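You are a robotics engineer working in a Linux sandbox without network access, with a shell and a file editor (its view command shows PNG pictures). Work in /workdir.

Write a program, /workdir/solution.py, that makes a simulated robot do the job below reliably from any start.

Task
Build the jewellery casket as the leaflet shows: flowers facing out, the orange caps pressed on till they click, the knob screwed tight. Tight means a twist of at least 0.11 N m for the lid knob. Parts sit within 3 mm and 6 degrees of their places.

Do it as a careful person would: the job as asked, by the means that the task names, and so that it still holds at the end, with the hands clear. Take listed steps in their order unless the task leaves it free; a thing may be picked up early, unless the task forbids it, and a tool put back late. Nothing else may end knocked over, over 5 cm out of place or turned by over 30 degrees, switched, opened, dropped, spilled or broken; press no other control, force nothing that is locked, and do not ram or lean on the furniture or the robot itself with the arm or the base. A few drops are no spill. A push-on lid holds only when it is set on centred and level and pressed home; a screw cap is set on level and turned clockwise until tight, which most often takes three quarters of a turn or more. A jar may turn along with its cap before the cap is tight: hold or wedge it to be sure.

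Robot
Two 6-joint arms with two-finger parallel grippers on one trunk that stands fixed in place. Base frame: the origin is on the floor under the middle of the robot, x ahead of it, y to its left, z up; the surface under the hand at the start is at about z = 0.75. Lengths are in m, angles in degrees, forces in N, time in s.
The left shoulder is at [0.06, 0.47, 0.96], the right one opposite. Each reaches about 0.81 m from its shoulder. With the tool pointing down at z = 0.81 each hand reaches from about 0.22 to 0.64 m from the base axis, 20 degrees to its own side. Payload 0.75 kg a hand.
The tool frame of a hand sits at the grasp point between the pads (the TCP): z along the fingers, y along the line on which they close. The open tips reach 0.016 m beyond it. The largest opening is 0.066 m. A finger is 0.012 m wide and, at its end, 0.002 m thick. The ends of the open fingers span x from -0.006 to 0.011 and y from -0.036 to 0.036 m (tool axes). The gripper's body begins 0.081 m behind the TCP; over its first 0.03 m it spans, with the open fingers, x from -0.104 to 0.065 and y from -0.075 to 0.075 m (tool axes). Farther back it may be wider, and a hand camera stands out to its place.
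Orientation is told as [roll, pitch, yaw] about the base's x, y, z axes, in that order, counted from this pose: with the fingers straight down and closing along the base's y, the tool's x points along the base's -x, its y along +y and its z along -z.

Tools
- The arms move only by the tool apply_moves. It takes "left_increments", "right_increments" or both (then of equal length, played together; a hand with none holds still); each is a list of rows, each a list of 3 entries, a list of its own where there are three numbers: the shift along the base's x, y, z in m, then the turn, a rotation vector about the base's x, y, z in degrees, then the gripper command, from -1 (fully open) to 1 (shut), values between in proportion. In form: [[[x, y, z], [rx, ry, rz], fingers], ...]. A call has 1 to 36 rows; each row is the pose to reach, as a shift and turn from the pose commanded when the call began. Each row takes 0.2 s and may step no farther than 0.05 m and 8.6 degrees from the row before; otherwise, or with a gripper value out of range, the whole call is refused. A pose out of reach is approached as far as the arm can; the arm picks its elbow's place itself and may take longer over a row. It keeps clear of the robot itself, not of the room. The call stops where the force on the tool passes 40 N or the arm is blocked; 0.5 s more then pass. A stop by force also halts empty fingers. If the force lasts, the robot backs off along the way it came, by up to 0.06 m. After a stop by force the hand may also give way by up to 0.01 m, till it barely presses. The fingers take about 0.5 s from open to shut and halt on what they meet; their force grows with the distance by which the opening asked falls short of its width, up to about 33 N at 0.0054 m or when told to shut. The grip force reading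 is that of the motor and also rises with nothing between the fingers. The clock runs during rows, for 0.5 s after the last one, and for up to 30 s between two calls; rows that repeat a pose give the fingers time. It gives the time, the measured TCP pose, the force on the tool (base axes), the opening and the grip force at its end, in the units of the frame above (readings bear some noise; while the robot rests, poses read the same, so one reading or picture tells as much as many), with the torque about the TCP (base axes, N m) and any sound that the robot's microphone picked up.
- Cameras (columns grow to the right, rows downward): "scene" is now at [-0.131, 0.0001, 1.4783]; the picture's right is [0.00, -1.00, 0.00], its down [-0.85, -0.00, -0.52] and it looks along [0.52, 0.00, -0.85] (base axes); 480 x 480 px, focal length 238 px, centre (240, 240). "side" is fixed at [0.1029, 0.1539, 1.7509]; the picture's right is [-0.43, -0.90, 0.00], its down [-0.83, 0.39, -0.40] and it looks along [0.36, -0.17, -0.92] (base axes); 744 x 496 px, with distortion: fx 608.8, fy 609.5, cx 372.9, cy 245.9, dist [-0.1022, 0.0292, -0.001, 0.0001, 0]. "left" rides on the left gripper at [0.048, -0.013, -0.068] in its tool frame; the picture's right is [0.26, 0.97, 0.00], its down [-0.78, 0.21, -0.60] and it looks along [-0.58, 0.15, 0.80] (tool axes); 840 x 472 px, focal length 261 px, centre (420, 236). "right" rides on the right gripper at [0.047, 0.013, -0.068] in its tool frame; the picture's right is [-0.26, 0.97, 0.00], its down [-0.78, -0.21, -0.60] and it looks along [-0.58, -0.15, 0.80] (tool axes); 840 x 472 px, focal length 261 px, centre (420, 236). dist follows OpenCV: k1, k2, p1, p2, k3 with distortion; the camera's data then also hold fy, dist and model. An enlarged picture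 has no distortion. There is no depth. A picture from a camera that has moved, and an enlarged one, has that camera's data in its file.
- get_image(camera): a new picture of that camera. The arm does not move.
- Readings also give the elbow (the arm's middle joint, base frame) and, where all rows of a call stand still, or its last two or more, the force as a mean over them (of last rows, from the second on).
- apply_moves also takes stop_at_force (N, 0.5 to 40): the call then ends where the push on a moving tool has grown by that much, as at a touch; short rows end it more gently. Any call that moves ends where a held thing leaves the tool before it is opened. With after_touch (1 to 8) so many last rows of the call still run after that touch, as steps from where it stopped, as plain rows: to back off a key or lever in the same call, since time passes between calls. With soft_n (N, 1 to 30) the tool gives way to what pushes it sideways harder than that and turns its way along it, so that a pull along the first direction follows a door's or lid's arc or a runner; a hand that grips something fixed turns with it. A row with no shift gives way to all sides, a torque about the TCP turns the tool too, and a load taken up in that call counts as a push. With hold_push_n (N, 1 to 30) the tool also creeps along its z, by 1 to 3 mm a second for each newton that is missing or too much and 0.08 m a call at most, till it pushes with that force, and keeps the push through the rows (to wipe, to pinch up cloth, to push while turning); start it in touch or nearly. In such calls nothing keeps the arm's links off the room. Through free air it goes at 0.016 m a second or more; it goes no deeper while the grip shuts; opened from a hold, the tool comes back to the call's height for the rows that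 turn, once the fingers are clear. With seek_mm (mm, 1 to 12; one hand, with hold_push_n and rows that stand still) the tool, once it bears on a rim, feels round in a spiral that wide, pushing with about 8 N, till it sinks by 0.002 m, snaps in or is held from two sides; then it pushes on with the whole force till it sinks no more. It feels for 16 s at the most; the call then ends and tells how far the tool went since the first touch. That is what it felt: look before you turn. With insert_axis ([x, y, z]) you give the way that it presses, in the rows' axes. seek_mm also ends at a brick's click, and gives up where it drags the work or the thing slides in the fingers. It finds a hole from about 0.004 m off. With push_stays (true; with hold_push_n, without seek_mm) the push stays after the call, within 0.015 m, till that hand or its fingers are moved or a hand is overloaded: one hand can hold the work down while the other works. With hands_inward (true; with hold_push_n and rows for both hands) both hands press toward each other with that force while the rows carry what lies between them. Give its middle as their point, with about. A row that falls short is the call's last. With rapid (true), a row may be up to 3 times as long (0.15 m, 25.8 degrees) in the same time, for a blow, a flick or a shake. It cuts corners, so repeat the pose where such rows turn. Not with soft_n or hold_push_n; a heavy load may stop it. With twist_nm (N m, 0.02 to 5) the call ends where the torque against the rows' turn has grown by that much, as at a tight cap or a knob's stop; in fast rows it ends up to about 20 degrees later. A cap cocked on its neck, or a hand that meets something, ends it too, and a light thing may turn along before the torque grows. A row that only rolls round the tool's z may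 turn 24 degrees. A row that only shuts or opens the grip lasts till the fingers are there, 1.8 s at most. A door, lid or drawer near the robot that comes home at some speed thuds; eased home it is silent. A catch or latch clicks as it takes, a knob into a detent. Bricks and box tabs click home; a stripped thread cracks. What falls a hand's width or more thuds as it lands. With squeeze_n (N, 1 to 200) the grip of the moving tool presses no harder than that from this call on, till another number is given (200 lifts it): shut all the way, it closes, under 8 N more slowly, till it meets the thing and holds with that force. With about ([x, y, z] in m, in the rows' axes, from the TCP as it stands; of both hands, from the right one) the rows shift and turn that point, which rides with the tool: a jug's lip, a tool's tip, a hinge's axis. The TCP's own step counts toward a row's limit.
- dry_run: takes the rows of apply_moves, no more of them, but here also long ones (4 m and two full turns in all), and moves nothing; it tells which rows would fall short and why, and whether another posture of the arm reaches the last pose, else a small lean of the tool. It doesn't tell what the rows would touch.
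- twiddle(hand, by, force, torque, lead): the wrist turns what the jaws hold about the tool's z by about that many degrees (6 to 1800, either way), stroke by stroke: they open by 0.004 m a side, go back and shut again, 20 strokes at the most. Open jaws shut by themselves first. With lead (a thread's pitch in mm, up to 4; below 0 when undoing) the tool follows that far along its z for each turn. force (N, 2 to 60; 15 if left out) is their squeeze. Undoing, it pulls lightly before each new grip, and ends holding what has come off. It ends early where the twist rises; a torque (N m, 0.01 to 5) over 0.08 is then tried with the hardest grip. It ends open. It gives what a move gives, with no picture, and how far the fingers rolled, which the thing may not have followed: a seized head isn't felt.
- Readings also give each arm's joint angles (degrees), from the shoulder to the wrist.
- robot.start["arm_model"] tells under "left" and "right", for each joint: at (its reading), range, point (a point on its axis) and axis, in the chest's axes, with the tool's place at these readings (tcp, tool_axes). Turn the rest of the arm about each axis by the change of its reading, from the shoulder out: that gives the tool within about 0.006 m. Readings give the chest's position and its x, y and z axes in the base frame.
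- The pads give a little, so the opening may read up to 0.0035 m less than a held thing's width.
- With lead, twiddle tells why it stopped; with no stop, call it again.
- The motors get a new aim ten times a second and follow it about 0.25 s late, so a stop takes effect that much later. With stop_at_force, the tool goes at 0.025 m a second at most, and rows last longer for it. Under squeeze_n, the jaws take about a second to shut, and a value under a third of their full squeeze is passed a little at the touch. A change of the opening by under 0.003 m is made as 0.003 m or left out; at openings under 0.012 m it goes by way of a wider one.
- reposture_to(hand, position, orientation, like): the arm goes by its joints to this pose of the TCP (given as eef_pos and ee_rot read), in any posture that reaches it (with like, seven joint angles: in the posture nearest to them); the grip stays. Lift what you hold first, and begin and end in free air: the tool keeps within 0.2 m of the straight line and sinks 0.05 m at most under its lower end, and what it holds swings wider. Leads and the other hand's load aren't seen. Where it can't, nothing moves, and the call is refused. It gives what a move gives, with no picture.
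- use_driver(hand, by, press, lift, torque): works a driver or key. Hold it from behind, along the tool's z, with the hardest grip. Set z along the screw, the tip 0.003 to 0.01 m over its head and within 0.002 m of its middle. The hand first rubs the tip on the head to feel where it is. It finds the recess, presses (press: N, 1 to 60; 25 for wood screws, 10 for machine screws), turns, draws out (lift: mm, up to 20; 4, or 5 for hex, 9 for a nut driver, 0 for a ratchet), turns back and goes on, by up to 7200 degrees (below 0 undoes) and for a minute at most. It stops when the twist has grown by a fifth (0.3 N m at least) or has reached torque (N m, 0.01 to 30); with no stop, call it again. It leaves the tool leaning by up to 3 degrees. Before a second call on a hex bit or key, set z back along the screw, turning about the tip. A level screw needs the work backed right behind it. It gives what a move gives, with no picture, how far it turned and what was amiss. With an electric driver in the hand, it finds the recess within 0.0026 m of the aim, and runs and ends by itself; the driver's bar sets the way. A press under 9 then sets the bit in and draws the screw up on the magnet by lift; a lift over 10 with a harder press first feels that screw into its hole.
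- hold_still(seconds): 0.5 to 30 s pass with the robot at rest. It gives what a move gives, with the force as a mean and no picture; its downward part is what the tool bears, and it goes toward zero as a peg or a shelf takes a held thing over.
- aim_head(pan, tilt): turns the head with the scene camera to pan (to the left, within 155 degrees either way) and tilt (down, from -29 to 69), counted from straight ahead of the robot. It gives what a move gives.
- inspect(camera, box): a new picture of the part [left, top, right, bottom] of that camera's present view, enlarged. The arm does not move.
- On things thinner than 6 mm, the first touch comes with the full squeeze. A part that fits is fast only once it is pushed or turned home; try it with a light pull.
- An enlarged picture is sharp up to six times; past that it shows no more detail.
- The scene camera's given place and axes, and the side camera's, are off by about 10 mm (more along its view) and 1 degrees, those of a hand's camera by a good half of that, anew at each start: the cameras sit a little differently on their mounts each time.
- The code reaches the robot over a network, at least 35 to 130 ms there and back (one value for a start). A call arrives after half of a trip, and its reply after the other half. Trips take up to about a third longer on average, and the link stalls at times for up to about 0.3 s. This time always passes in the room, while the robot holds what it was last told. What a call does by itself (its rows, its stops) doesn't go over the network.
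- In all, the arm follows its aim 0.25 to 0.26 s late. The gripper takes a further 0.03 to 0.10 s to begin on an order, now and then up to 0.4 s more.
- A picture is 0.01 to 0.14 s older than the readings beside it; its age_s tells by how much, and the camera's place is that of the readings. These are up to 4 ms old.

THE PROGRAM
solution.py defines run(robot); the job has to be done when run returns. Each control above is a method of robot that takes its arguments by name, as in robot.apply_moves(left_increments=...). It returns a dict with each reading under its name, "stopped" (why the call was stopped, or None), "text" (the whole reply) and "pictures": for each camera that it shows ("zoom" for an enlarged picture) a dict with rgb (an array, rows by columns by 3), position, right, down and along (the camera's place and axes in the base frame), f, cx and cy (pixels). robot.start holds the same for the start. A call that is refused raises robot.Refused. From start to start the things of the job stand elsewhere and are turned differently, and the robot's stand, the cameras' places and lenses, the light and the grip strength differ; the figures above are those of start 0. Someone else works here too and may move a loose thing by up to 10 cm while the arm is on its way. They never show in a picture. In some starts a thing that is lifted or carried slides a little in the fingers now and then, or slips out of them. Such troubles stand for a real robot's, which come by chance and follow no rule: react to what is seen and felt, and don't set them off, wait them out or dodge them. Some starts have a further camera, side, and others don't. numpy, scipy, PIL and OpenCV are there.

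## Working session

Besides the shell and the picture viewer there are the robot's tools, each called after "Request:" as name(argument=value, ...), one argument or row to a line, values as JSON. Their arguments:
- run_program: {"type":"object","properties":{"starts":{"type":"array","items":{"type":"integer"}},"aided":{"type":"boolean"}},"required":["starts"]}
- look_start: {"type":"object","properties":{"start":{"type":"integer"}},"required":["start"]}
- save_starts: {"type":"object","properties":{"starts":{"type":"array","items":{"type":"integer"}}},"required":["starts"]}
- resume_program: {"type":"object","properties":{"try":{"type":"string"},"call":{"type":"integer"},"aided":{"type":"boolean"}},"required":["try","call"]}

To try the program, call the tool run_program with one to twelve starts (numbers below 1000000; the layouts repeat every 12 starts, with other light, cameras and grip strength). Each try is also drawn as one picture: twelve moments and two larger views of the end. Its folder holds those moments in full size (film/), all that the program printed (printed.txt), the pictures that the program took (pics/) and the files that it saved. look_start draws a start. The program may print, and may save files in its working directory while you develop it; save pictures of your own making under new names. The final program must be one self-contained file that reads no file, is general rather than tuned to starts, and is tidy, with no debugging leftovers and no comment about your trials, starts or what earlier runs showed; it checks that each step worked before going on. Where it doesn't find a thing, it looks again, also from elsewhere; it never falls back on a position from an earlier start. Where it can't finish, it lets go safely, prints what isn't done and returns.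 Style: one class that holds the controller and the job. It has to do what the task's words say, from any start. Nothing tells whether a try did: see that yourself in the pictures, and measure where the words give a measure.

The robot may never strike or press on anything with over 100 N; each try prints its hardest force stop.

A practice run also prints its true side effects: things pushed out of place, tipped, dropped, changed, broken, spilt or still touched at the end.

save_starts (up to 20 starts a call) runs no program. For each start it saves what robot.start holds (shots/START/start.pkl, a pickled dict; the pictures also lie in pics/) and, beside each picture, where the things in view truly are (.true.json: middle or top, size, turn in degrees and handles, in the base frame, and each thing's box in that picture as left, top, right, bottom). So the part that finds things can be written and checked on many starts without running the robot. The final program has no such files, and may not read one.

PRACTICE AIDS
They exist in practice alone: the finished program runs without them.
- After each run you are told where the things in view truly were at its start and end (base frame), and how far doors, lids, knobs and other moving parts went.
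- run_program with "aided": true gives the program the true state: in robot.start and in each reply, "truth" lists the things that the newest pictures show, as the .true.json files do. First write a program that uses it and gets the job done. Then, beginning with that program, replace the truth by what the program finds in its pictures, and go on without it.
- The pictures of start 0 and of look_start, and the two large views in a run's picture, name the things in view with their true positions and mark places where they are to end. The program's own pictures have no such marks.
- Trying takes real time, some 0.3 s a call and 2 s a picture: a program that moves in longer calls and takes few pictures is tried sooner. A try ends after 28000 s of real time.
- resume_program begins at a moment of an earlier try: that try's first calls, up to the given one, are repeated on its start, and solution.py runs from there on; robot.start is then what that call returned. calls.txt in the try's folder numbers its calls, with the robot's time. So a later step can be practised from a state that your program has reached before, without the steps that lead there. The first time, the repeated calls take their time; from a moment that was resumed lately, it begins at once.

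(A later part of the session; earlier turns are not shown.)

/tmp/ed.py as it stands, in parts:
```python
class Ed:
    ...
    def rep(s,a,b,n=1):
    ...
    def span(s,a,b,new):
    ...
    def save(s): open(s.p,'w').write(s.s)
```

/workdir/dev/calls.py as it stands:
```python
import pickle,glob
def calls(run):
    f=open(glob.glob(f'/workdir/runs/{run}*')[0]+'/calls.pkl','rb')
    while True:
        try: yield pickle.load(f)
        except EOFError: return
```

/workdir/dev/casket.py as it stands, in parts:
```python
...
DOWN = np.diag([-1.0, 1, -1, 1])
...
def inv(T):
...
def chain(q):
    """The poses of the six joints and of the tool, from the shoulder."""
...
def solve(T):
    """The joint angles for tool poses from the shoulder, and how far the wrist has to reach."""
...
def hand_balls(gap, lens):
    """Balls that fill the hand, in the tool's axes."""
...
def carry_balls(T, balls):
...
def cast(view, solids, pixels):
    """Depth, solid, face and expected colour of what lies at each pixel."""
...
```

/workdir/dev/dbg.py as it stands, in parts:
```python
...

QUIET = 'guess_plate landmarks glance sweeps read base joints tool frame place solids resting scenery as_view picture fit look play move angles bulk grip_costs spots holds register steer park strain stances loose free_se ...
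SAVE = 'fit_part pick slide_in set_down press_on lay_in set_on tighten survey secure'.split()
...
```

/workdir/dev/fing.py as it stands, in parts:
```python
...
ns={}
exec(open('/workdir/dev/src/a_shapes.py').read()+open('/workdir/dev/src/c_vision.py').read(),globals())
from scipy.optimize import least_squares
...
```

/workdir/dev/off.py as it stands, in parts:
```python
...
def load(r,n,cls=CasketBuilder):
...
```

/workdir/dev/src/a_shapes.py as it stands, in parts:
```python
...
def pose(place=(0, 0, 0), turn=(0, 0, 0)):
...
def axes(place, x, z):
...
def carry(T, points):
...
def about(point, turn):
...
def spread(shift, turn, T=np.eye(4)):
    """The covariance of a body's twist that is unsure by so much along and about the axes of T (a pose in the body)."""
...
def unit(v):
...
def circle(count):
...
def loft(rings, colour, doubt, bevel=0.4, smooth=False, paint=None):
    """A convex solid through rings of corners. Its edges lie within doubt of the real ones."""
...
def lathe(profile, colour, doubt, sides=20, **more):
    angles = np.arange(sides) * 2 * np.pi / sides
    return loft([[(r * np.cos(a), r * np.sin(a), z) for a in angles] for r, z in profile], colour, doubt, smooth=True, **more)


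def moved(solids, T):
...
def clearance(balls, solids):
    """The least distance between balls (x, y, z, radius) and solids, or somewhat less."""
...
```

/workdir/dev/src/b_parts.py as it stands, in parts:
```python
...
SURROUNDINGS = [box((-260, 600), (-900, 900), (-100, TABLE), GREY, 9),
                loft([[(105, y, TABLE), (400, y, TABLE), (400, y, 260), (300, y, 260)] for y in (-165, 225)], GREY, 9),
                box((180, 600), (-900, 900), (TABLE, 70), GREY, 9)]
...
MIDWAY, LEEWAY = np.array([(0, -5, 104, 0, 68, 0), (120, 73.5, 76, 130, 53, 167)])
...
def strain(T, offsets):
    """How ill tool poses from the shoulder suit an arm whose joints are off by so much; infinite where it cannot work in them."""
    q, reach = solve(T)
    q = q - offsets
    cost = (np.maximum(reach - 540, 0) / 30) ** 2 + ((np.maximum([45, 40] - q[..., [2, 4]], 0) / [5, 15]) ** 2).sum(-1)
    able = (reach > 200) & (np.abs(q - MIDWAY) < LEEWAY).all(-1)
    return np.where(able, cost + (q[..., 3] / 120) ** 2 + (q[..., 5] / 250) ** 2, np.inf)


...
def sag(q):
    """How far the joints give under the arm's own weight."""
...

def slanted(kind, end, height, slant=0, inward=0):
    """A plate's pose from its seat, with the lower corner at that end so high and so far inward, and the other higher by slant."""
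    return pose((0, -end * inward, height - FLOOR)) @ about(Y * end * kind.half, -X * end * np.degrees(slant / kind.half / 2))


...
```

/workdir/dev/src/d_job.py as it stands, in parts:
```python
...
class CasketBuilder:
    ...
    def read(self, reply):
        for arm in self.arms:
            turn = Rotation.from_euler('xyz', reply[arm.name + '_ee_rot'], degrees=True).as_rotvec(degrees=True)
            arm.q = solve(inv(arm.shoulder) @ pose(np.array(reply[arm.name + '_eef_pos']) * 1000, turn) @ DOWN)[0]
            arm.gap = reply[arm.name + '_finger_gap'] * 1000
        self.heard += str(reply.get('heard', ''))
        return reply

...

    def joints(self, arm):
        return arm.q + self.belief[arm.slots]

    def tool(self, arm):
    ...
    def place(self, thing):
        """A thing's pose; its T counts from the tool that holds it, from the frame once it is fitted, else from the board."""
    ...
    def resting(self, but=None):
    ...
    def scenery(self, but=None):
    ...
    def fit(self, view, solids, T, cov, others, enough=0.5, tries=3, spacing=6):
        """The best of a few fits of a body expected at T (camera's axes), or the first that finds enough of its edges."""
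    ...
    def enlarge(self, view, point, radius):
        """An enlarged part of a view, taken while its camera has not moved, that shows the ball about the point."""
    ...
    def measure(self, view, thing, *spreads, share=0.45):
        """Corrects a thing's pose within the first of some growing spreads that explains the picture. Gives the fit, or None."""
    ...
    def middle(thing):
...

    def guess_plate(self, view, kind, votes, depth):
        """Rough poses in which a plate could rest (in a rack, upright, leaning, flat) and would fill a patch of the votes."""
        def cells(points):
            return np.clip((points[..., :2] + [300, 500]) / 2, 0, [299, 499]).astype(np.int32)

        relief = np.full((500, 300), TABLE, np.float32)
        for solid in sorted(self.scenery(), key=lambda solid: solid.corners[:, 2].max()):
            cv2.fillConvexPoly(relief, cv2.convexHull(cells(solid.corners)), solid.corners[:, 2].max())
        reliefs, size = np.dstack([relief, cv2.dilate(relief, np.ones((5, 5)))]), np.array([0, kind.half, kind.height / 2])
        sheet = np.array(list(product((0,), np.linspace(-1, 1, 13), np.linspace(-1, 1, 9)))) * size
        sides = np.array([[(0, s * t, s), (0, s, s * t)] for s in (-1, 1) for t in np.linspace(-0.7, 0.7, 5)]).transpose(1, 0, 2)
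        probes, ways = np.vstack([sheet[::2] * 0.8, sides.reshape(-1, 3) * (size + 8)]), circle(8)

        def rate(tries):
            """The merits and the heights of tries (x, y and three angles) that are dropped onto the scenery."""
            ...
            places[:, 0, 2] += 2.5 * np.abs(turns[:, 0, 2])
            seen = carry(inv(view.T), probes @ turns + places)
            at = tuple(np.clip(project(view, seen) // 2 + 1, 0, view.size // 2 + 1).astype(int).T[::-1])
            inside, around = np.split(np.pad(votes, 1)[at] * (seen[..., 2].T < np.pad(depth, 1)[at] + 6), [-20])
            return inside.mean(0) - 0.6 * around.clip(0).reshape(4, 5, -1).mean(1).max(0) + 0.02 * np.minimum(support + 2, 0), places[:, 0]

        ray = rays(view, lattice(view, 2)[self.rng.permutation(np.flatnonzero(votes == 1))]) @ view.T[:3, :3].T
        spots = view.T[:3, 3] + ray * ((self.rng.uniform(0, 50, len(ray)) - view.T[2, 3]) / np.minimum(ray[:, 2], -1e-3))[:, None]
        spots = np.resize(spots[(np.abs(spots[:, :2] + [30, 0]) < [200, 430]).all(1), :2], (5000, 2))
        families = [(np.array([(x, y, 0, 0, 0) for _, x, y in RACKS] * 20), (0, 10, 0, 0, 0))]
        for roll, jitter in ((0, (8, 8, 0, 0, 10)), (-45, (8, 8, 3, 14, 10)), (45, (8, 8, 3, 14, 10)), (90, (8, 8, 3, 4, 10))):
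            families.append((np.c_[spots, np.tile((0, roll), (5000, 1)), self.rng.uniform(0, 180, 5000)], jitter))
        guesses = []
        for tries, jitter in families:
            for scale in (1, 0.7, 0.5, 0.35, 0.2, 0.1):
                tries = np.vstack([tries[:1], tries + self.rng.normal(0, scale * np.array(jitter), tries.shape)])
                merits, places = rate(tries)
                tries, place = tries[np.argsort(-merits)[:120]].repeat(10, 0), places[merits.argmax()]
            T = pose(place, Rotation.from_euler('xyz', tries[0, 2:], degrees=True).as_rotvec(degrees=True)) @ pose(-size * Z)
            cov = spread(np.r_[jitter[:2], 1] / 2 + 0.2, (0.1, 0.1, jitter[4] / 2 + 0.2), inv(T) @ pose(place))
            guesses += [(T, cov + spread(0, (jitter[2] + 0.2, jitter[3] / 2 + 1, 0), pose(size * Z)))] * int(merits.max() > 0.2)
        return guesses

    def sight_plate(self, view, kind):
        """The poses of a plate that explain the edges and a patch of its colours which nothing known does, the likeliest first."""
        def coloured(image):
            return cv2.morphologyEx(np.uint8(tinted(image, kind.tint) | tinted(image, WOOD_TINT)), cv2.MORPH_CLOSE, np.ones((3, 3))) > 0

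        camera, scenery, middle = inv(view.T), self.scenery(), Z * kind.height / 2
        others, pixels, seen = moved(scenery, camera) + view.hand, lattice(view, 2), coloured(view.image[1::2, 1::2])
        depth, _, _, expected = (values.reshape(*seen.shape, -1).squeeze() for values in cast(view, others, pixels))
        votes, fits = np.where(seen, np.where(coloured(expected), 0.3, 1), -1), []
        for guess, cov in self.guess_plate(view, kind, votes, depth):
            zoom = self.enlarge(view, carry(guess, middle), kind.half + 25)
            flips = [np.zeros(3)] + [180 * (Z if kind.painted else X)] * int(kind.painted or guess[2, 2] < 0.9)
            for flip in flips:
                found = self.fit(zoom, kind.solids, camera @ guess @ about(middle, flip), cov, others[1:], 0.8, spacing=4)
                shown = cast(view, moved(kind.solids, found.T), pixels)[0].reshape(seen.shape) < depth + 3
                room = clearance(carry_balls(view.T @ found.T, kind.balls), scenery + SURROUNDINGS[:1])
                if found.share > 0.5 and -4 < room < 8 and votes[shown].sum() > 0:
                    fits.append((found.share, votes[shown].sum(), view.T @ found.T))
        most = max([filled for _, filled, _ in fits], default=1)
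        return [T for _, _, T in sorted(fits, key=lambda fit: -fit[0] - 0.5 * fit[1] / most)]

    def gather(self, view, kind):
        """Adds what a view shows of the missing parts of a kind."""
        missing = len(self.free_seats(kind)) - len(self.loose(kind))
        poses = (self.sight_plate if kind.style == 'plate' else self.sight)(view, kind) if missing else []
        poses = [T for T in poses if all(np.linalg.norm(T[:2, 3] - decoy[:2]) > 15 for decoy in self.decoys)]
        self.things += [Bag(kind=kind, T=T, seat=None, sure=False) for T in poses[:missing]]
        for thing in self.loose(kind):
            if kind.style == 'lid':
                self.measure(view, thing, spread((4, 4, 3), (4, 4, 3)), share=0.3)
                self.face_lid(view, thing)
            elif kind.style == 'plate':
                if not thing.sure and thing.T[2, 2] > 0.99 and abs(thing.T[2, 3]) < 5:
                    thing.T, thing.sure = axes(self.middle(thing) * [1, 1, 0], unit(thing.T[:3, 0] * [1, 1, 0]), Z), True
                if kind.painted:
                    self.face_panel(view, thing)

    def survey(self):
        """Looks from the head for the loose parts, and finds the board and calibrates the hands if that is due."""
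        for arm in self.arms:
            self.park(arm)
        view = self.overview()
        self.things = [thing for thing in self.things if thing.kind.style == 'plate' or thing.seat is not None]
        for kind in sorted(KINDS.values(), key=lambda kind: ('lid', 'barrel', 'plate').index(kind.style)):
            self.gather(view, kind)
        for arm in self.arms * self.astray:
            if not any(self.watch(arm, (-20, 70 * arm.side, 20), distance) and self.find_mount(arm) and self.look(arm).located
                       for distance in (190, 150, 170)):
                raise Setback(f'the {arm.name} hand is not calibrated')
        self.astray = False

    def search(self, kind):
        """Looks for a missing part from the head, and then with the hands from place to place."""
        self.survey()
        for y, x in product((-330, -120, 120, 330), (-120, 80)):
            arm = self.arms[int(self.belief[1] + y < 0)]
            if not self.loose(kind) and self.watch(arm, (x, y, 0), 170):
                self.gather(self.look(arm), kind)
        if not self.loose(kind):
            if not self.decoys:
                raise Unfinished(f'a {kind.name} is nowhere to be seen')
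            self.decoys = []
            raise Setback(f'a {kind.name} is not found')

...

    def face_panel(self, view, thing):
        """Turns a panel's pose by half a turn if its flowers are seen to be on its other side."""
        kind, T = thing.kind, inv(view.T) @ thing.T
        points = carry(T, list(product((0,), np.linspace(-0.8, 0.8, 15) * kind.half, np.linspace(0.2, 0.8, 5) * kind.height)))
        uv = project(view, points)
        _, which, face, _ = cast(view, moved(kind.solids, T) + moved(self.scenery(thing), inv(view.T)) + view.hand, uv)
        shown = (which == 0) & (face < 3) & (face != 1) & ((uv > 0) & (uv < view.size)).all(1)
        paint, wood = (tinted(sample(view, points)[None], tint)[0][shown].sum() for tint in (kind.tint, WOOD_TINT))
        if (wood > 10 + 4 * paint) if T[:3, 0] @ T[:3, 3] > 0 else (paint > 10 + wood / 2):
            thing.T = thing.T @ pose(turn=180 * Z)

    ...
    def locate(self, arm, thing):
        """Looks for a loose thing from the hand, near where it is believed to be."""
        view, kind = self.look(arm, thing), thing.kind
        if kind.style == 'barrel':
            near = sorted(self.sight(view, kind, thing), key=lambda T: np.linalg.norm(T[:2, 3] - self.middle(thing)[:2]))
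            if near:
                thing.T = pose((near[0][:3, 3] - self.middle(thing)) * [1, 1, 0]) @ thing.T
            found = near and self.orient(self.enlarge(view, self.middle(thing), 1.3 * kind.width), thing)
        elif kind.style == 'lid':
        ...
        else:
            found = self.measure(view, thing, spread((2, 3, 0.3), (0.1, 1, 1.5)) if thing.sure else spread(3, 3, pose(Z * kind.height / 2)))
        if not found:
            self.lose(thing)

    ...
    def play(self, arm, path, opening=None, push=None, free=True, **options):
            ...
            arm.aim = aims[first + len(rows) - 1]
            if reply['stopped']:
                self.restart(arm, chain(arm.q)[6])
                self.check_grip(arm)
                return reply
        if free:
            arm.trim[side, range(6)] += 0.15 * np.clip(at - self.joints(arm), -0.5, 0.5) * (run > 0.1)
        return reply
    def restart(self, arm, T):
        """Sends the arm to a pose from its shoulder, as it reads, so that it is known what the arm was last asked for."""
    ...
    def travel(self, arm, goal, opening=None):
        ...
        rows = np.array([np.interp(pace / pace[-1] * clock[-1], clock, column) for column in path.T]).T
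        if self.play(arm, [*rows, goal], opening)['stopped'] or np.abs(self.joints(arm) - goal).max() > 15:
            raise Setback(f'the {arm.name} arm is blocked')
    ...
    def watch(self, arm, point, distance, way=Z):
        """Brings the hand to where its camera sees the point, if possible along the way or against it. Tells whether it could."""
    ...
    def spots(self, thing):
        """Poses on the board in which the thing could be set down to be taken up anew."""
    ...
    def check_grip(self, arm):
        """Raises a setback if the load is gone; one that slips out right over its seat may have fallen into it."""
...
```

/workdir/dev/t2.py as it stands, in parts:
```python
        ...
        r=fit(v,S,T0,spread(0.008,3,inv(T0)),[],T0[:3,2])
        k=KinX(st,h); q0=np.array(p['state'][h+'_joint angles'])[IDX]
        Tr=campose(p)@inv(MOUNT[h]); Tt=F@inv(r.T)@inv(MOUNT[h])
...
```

```bash
cd /workdir/dev; python3 - <<'E'
from calls import *
for run in sorted(glob.glob('/workdir/runs/02[01234]*')):
    for n,name,kw,r in calls(run[14:]):
        for k in r:
            if 'out of reach' in k: a=k.split()[0]; print(run[14:],n,a[0],r[k][:100].replace('the arm would meet the','meets'),r[a+'_joint angles'],r[a+'_eef_pos'])
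E
```

```text
021_start26 676 l row 2 (row 2: meets robot's body; short by 0.003 m and 1.0 degrees) [78.6, 56.6, 0.0, 71.6, -86.9, 39.8, 113.0] [0.3111, -0.1274, 0.7899]
023_start38 680 r row 7 (row 7: joint 5 at its end (1 is at the shoulder); short by 0.003 m and 6.0 degrees) [47.2, 51.1, 0.0, 33.5, 23.0, 125.6, 29.1] [0.3319, -0.0836, 0.9702]
023_start38 684 r row 5 (row 5: joint 5 at its end (1 is at the shoulder); short by 0.017 m and 8.0 degrees) [40.9, 53.9, 0.0, 22.2, 46.0, 125.9, 18.1] [0.3479, -0.0663, 1.0237]
023_start38 686 r row 1 (row 1: joint 5 at its end (1 is at the shoulder); short by 0.007 m and 3.0 degrees) [39.9, 54.7, 0.0, 19.9, 50.6, 126.0, 16.9] [0.3499, -0.064, 1.0338]
023_start38 688 r row 9 (row 9: joint 5 at its end (1 is at the shoulder); short by 0.009 m and 4.0 degrees) [34.7, 55.7, 0.0, 16.6, 77.2, 124.9, 9.1] [0.3554, -0.0717, 1.1018]
023_start38 690 r row 1 (row 1: joint 5 at its end (1 is at the shoulder); short by 0.009 m and 6.0 degrees) [34.5, 56.9, 0.0, 14.7, 79.8, 125.0, 9.0] [0.3554, -0.0713, 1.1044]
024_start52 45 l row 14 (row 14: meets robot's body; short by 0.005 m and 1.0 degrees) [86.2, 49.8, 0.0, 61.7, -36.1, 97.3, -163.8] [0.2068, 0.0145, 0.8588]
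024_start52 59 l row 17 (row 17: meets robot's body; short by 0.003 m and 0.0 degrees) [86.1, 39.0, 0.0, 81.5, -36.0, 89.4, -158.2] [0.205, 0.0658, 0.8635]
024_start52 62 l row 3 (row 3: meets robot's body; short by 0.004 m and 0.0 degrees) [85.7, 38.7, 0.0, 82.2, -35.5, 88.4, -157.3] [0.2068, 0.0671, 0.8606]
024_start52 133 l row 2 (row 2: the arm is stretched; short by 0.016 m and 1.0 degrees) [34.4, 58.7, 0.0, 16.1, -6.3, 115.4, 130.8] [0.5176, 0.1805, 0.948]
024_start52 136 l row 1 (row 1: the arm is stretched; short by 0.034 m and 3.0 degrees) [34.3, 60.3, 0.0, 13.1, -6.1, 117.5, 131.0] [0.5161, 0.1813, 0.9474]
024_start52 137 l row 1 (row 1: the arm is stretched; short by 0.042 m and 3.0 degrees) [34.3, 60.3, 0.0, 12.2, -6.1, 118.0, 131.1] [0.5162, 0.1815, 0.9517]
024_start52 139 l row 1 (row 1: the arm is stretched; short by 0.034 m and 3.0 degrees) [34.3, 59.8, 0.0, 13.3, -5.7, 117.4, 131.4] [0.516, 0.1809, 0.9516]
024_start52 140 l row 1 (row 1: the arm is stretched; short by 0.043 m and 3.0 degrees) [34.2, 59.8, 0.0, 12.5, -5.7, 118.0, 131.5] [0.5155, 0.1814, 0.9551]
024_start52 144 l row 1 (row 1: the arm is stretched; short by 0.036 m and 3.0 degrees) [33.8, 58.8, 0.0, 13.2, -5.6, 117.9, 131.6] [0.5165, 0.1845, 0.9612]
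024_start53 160 l row 10 (row 10: joint 5 at its end (1 is at the shoulder); short by 0.008 m and 0.0 degrees) [46.8, 44.3, 0.0, 66.5, 16.4, 125.2, -158.3] [0.2794, 0.1693, 0.9213]
024_start53 169 l row 1 (row 1: meets robot's body; short by 0.009 m and 1.0 degrees) [76.9, 45.8, 0.0, 88.5, -38.6, 93.9, 152.4] [0.2608, 0.1547, 0.815]
024_start55 511 r row 26 (row 26: meets robot's body; short by 0.012 m and 2.0 degrees) [81.0, 35.1, 0.0, 95.5, -57.6, 81.8, -43.1] [0.2876, -0.099, 0.8766]
024_start55 516 r row 3 (row 3: meets robot's body; short by 0.004 m and 0.0 degrees) [80.9, 35.2, 0.0, 95.7, -57.9, 81.1, -42.4] [0.2885, -0.0982, 0.8752]
024_start55 517 r row 4 (row 4: meets robot's body; short by 0.005 m and 0.0 degrees) [80.8, 34.6, 0.0, 96.0, -57.9, 80.7, -42.1] [0.2898, -0.0989, 0.8768]
```

```bash
cd /workdir/dev; python3 - <<'E'
from dbg import *
for side,q in [(1,[78.6,56.6,71.6,-86.9,39.8,113.0]),(1,[86.2,49.8,61.7,-36.1,97.3,-163.8]),(1,[86.1,39,81.5,-36,89.4,-158.2]),(1,[76.9,45.8,88.5,-38.6,93.9,152.4]),(-1,[81,35.1,95.5,-57.6,81.8,-43.1])]:
    for sg in ([-side,1,1,1,1,1],[-side,1,1,-side,1,-side],[-side,1,1,side,1,side]):
        P=[pose((60,470*side,960))@T for T in chain(np.array(q)*sg)]
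        print(sg,P[6][:3,3].round(),end=' ')
    print()
E
python3 - <<'E'
from calls import *
from dbg import *
for run,n,a,side in (('021_start26',676,'left',1),('024_start52',45,'left',1),('024_start52',59,'left',1),('024_start53',169,'left',1),('024_start55',511,'right',-1)):
    r=[c[3] for c in calls(run) if c[0]==n][0]
    turn=Rotation.from_euler('xyz',r[a+'_ee_rot'],degrees=True).as_rotvec(degrees=True); S=pose((60,470*side,960))
    q=solve(inv(S)@pose(np.array(r[a+'_eef_pos'])*1e3,turn)@DOWN)[0]; P=[S@T for T in chain(q)]
    B=carry_balls(P[6],hand_balls(30,np.array([48,-13*side,-68]))); k=(B[:,0]-B[:,3]).argmin()
    print('elbow',P[2][:3,3].round(),'wrist',P[4][:3,3].round(),'tcp',P[6][:3,3].round(),'nearest ball',B[k].round(),k)
E
```

```text
[-1, 1, 1, 1, 1, 1] [  60. -178.  790.] [-1, 1, 1, -1, 1, -1] [ 311. -128.  790.] [-1, 1, 1, 1, 1, 1] [  60. -178.  790.] 
[-1, 1, 1, 1, 1, 1] [-26.  -1. 859.] [-1, 1, 1, -1, 1, -1] [207.  14. 859.] [-1, 1, 1, 1, 1, 1] [-26.  -1. 859.] 
[-1, 1, 1, 1, 1, 1] [-29.  50. 863.] [-1, 1, 1, -1, 1, -1] [205.  66. 863.] [-1, 1, 1, 1, 1, 1] [-29.  50. 863.] 
[-1, 1, 1, 1, 1, 1] [ 19.  98. 815.] [-1, 1, 1, -1, 1, -1] [261. 155. 815.] [-1, 1, 1, 1, 1, 1] [ 19.  98. 815.] 
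[1, 1, 1, 1, 1, 1] [288. -99. 877.] [1, 1, 1, 1, 1, 1] [288. -99. 877.] [1, 1, 1, -1, 1, -1] [-42. -47. 877.] 
elbow [ 116.  192. 1076.] wrist [163. -39. 890.] tcp [ 311. -127.  790.] nearest ball [163. -39. 890.  48.] 3
elbow [  77.  203. 1108.] wrist [ 96. -75. 998.] tcp [207.  14. 859.] nearest ball [ 95. -75. 998.  48.] 3
elbow [  76.  236. 1156.] wrist [  93.  -22. 1004.] tcp [205.  66. 864.] nearest ball [  93.  -23. 1004.   48.] 3
elbow [ 118.  220. 1126.] wrist [167.  11. 917.] tcp [261. 155. 815.] nearest ball [167.  11. 917.  48.] 3
elbow [  95. -251. 1171.] wrist [130. -26. 976.] tcp [288. -99. 877.] nearest ball [130. -26. 976.  48.] 3
```

```bash
cd /workdir/dev; python3 - <<'E'
from ed import Ed
e=Ed('b_parts.py')
e.rep("""    able = (reach > 200) & (np.abs(q - MIDWAY) < LEEWAY).all(-1)
""","""    x, _, z = np.moveaxis(T[..., :3, 3] - 199.8 * T[..., :3, 2], -1, 0)
    off_trunk = np.hypot(np.maximum(x + 5, 0), np.maximum(z + 60, 0)) > 130
    able = off_trunk & (reach > 200) & (np.abs(q - MIDWAY) < LEEWAY).all(-1)
""")
e.save()
e=Ed('d_job.py')
e.rep("""            if reply['stopped']:
                self.restart(arm, chain(arm.q)[6])
                self.check_grip(arm)
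                return reply
""","""            if reply['stopped'] or 'out of reach' in reply['text']:
                with suppress(self.robot.Refused):
                    self.restart(arm, chain(arm.q - sag(arm.q))[6])
                self.check_grip(arm)
                return reply
""")
e.rep("or np.abs(self.joints(arm) - goal).max() > 15:","or np.linalg.norm((self.tool(arm) - poses[-1])[:3, 3]) > 18:")
e.rep("        return [T for _, _, T in sorted(fits","        return [T for _, _, T in sorted(fits")
e.rep("    angles = np.arange(sides)","",0)
e.save()
e=Ed('a_shapes.py')
e.rep("""    angles = np.arange(sides) * 2 * np.pi / sides
    return loft([[(r * np.cos(a), r * np.sin(a), z) for a in angles] for r, z in profile], colour""","""    return loft([r * circle(sides) + z * Z for r, z in profile], colour""")
e.save()
E
python3 build.py; python3 t40.py 024_start52 38 "long panel"; python3 - <<'E'
from off import *
import cv2
a=cv2.imread('/tmp/s.png')
ims=[list(load(r,n)[1]['reply']['pictures'].values())[0]['rgb'][...,::-1] for r,n in (('024_start52',38),('024_start48',490))]
b=np.hstack(ims); cv2.imwrite('/tmp/s.png',np.vstack([a[:240,:960],b[:,:960]]))
E
```

```text
   0.04 5 [70 210 76]t0 [70 221 76]t0 -0.3
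   0.29 54 [70 210 76]t0 [70 205 76]t0 -0.0
   0.57 108 [-221 6 17]t0 [-220 6 17]t2 -0.0
   0.19 36 [-221 6 17]t0 [-224 6 17]t0 -0.0
   0.49 90 [-220 -3 20]t8 [-214 -4 19]t17 0.6
   0.58 109 [-220 -3 20]t8 [-221 -3 19]t3 -0.4
   0.98 130 [19 230 18]t53 [14 223 17]t32 -6.4
   0.95 126 [19 230 18]t53 [24 227 4]t31 -11.7
   0.2 24 [77 181 55]t95 [86 179 56]t89 2.0
   0.2 24 [77 181 55]t95 [86 185 56]t89 1.8
52 38 long panel true [  1 218  29]t31 got [-220 6 17]t2 [-221 -3 19]t3 2s
```

View /tmp/s.png

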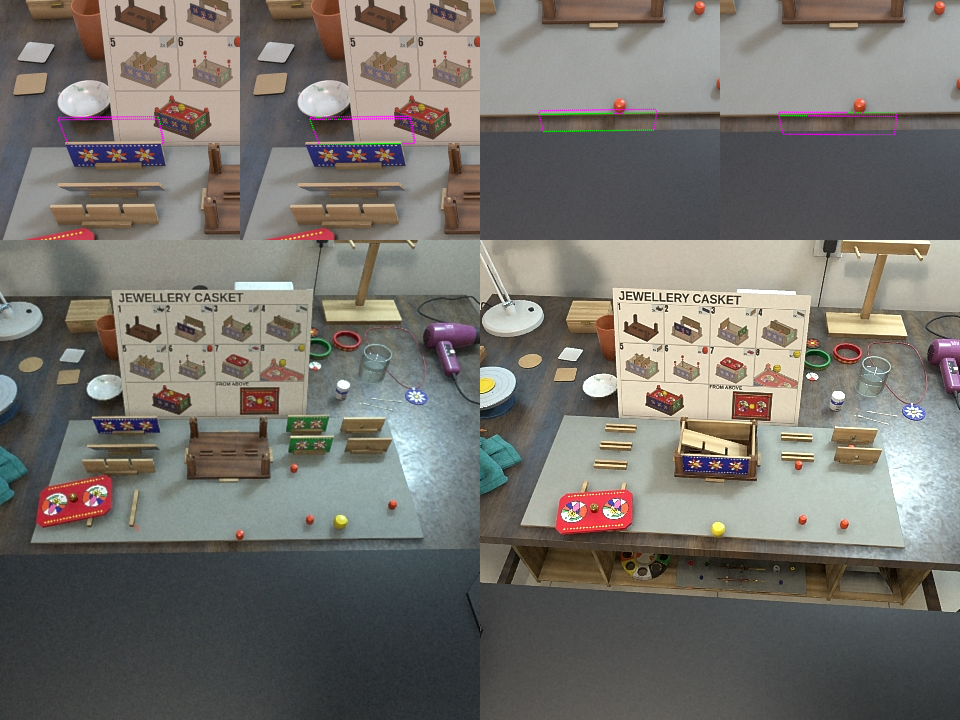

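```bash
cd /workdir/dev; python3 - <<'E'
from ed import Ed
e=Ed('d_job.py')
e.rep("def guess_plate(self, view, kind, votes, depth):","def guess_plate(self, view, kind, scenery, votes, depth):")
e.rep("for solid in sorted(self.scenery(), key","for solid in sorted(scenery, key")
e.rep("spots = np.resize(spots[(np.abs(spots[:, :2] + [30, 0]) < [200, 430]).all(1), :2], (5000, 2))","spots = np.resize(spots[(np.abs(spots[:, :2] + [20, 0]) < [180, 430]).all(1), :2], (5000, 2))")
e.rep("""            guesses += [(T, cov + spread(0, (jitter[2] + 0.2, jitter[3] / 2 + 1, 0), pose(size * Z)))] * int(merits.max() > 0.2)
""","""            if merits.max() > 0.2 and place[0] > -200:
                guesses.append((T, cov + spread(0, (jitter[2] + 0.2, jitter[3] / 2 + 1, 0), pose(size * Z))))
""")
e.rep("def sight_plate(self, view, kind):","def sight_plate(self, view, kind, but=None):")
e.rep("camera, scenery, middle = inv(view.T), self.scenery(), Z","camera, scenery, middle = inv(view.T), self.scenery(but), Z")
e.span("        for guess, cov in self.guess_plate(view, kind, votes","        most = max([filled","""        for guess, cov in self.guess_plate(view, kind, scenery, votes, depth):
            zoom = self.enlarge(view, carry(guess, middle), kind.half + 25)
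            for turn in (0, 180) if kind.painted or guess[2, 2] < 0.9 else (0,):
                found = self.fit(zoom, kind.solids, camera @ guess @ about(middle, turn * (Z if kind.painted else X)), cov, others[1:], 0.8, spacing=4)
                filled = votes[cast(view, moved(kind.solids, found.T), pixels)[0].reshape(seen.shape) < depth + 3].sum()
                nearer = [view.T @ pose(-unit(carry(found.T, middle)) * step) @ found.T for step in range(0, 25, 3)]
                clear = [T for T in nearer if clearance(carry_balls(T, kind.balls), scenery + SURROUNDINGS[:1]) > -3]
                if found.share > 0.55 and filled > 0 and clear:
                    fits.append((found.share + 0.08 * upright(clear[0]), filled, clear[0]))
""")
e.span("            elif kind.style == 'plate':\n                if not thing.sure and thing.T[2, 2]","    def survey(self)","""            elif kind.style == 'plate':
                self.straighten(view, thing)

""")
e.span("    def face_panel(self, view, thing):","        points = carry(T, list(product((0,), np.linspace(-0.8","""    def straighten(self, view, thing):
        \"\"\"Takes a plate that is about upright on the board to stand there squarely, and a panel's flowers to be where they are seen.\"\"\"
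        if not thing.sure and upright(thing.T):
            thing.T, thing.sure = axes(self.middle(thing) * [1, 1, 0], unit(thing.T[:3, 0] * [1, 1, 0]), Z), True
        kind, T = thing.kind, inv(view.T) @ thing.T
""")
e.rep("        if (wood > 10 + 4 * paint) if T[:3, 0] @ T[:3, 3] > 0 else (paint > 10 + wood / 2):","        if kind.painted and (wood > 10 + 4 * paint if T[:3, 0] @ T[:3, 3] > 0 else paint > 10 + wood / 2):")
e.rep("""            found = self.measure(view, thing, spread((2, 3, 0.3), (0.1, 1, 1.5)) if thing.sure else spread(3, 3, pose(Z * kind.height / 2)))
""","""            loosely = spread(3, 3, pose(Z * kind.height / 2))
            found = self.measure(view, thing, spread((2, 3, 0.3), (0.1, 1, 1.5)) if thing.sure else loosely, share=0.5 if thing.sure else 0.7)
            for T in [] if found else self.sight_plate(view, kind, thing)[:1]:
                thing.T, thing.sure, found = T, False, True
            if found and not thing.sure:
                self.straighten(view, thing)
""")
e.rep("""        self.astray = False
""","""        self.astray = False
        for thing in self.resting():
            arm = self.nearest(thing.T[1, 3])
            if thing.kind.style == 'plate' and thing.seat is None and not thing.sure and self.watch(arm, self.middle(thing), 130):
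                self.locate(arm, thing)
""")
e.rep("            arm = self.arms[int(self.belief[1] + y < 0)]\n","            arm = self.nearest(y)\n")
e.rep("    def joints(self, arm):","""    def nearest(self, y):
        return self.arms[int(self.belief[1] + y < 0)]

    def joints(self, arm):""")
e.save()
e=Ed('b_parts.py')
e.rep("def slanted(","""def upright(T):
    return T[2, 2] > 0.99 and abs(T[2, 3]) < 5


def slanted(""")
e.save()
E
sed -i "s/QUIET = 'guess_plate/QUIET = 'nearest straighten guess_plate/" dbg.py; python3 build.py; python3 t40.py 024 | awk '{$3="";$4="";print}' | cut -c1-90; grep -n "sight_plate" ../runs/024_start50/log.txt | awk '{print $1,$2}' | tr '\n' ' '
```

```text
48 37   true [ 15 220 23]t0 got [16 224 25]t0 [15 224 26]t1 2s
48 137   true [ 43 157 8]t90 got [41 158 15]t88 [43 158 13]t88 2s
48 242   true [ -58 -224 1]t90 got [-57 -223 4]t90 [-58 -223 5]t90 2s
48 367   true [ -93 -182 1]t90 got [-99 -178 12]t84 [-95 -180 7]t99 2s
48 490   true [-2 5 39]t90 got [-32 5 66]t95 [-3 4 34]t10 2s
50 90   true [-29 11 30]t39 got 1s
51 37   true [ 75 226 25]t0 got [70 226 26]t0 [71 226 25]t0 2s
51 109   true [ 20 224 25]t0 got [16 224 25]t1 [15 224 26]t0 2s
51 239   true [-159 -23 27]t0 got [-163 -23 26]t0 [-163 -23 26]t0 2s
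51 356   true [-37 224 22]t0 got [-40 223 21]t0 [-39 223 21]t1 2s
51 548   true [-159 -167 22]t0 got [-163 -167 21]t0 [-164 -167 23]t0 1s
52 38   true [ 1 218 29]t31 got [5 220 27]t32 [65 217 53]t39 2s
53 36   true [ 39 119 3]t90 got [33 121 7]t90 [33 121 7]t89 2s
53 111   true [ 42 117 0]t90 got [37 121 4]t89 [32 119 9]t91 2s
53 270   true [ 8 -182 24]t0 got [10 -179 26]t0 [10 -190 25]t0 2s
53 420   true [ 70 -176 25]t0 got [70 -175 26]t0 [72 -175 24]t1 2s
53 630   true [ 9 -298 20]t0 got [9 -298 21]t1 [10 -298 21]t1 1s
55 37   true [ 71 221 24]t0 got [70 222 26]t0 [73 223 23]t1 2s
55 212   true [ 71 -178 24]t0 got [70 -179 25]t0 [70 -179 25]t0 2s
55 408   true [ 11 -297 10]t90 got [7 -298 14]t89 [7 -298 14]t91 2s
55 531   true [ -83 -185 19]t180 got [-86 -186 22]t0 [-85 -186 21]t0 2s
57 147   true [ 71 226 24]t0 got [72 222 25]t0 [72 222 24]t1 2s
57 236   true [-139 -42 1]t90 got [-143 -46 3]t89 [-142 -46 3]t91 2s
57 334   true [-142 -149 1]t90 got [-146 -153 3]t91 [-161 -149 25]t4 2s
57 544   true [ 12 -295 21]t0 got [12 -301 20]t2 [11 -301 20]t2 2s
59 118   true [ 69 201 13]t90 got [68 203 12]t92 [57 203 25]t1 2s
187: 90 198: 95 208: 98 219: 103 225: 106 234: 110 240: 113 251: 118 257: 121 266: 125 272: 128 283: 133 290: 137 301: 142 307: 145 318: 150 324: 153 335: 158 341: 161 350: 165 
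```

```bash
cd /workdir; ls; wc -l dev/src/*.py dev/casket.py
```

```text
dev
pics
runs
shots
solution.py
start0
   133 dev/src/a_shapes.py
   225 dev/src/b_parts.py
   221 dev/src/c_vision.py
  1089 dev/src/d_job.py
  1668 dev/casket.py
  3336 total
```

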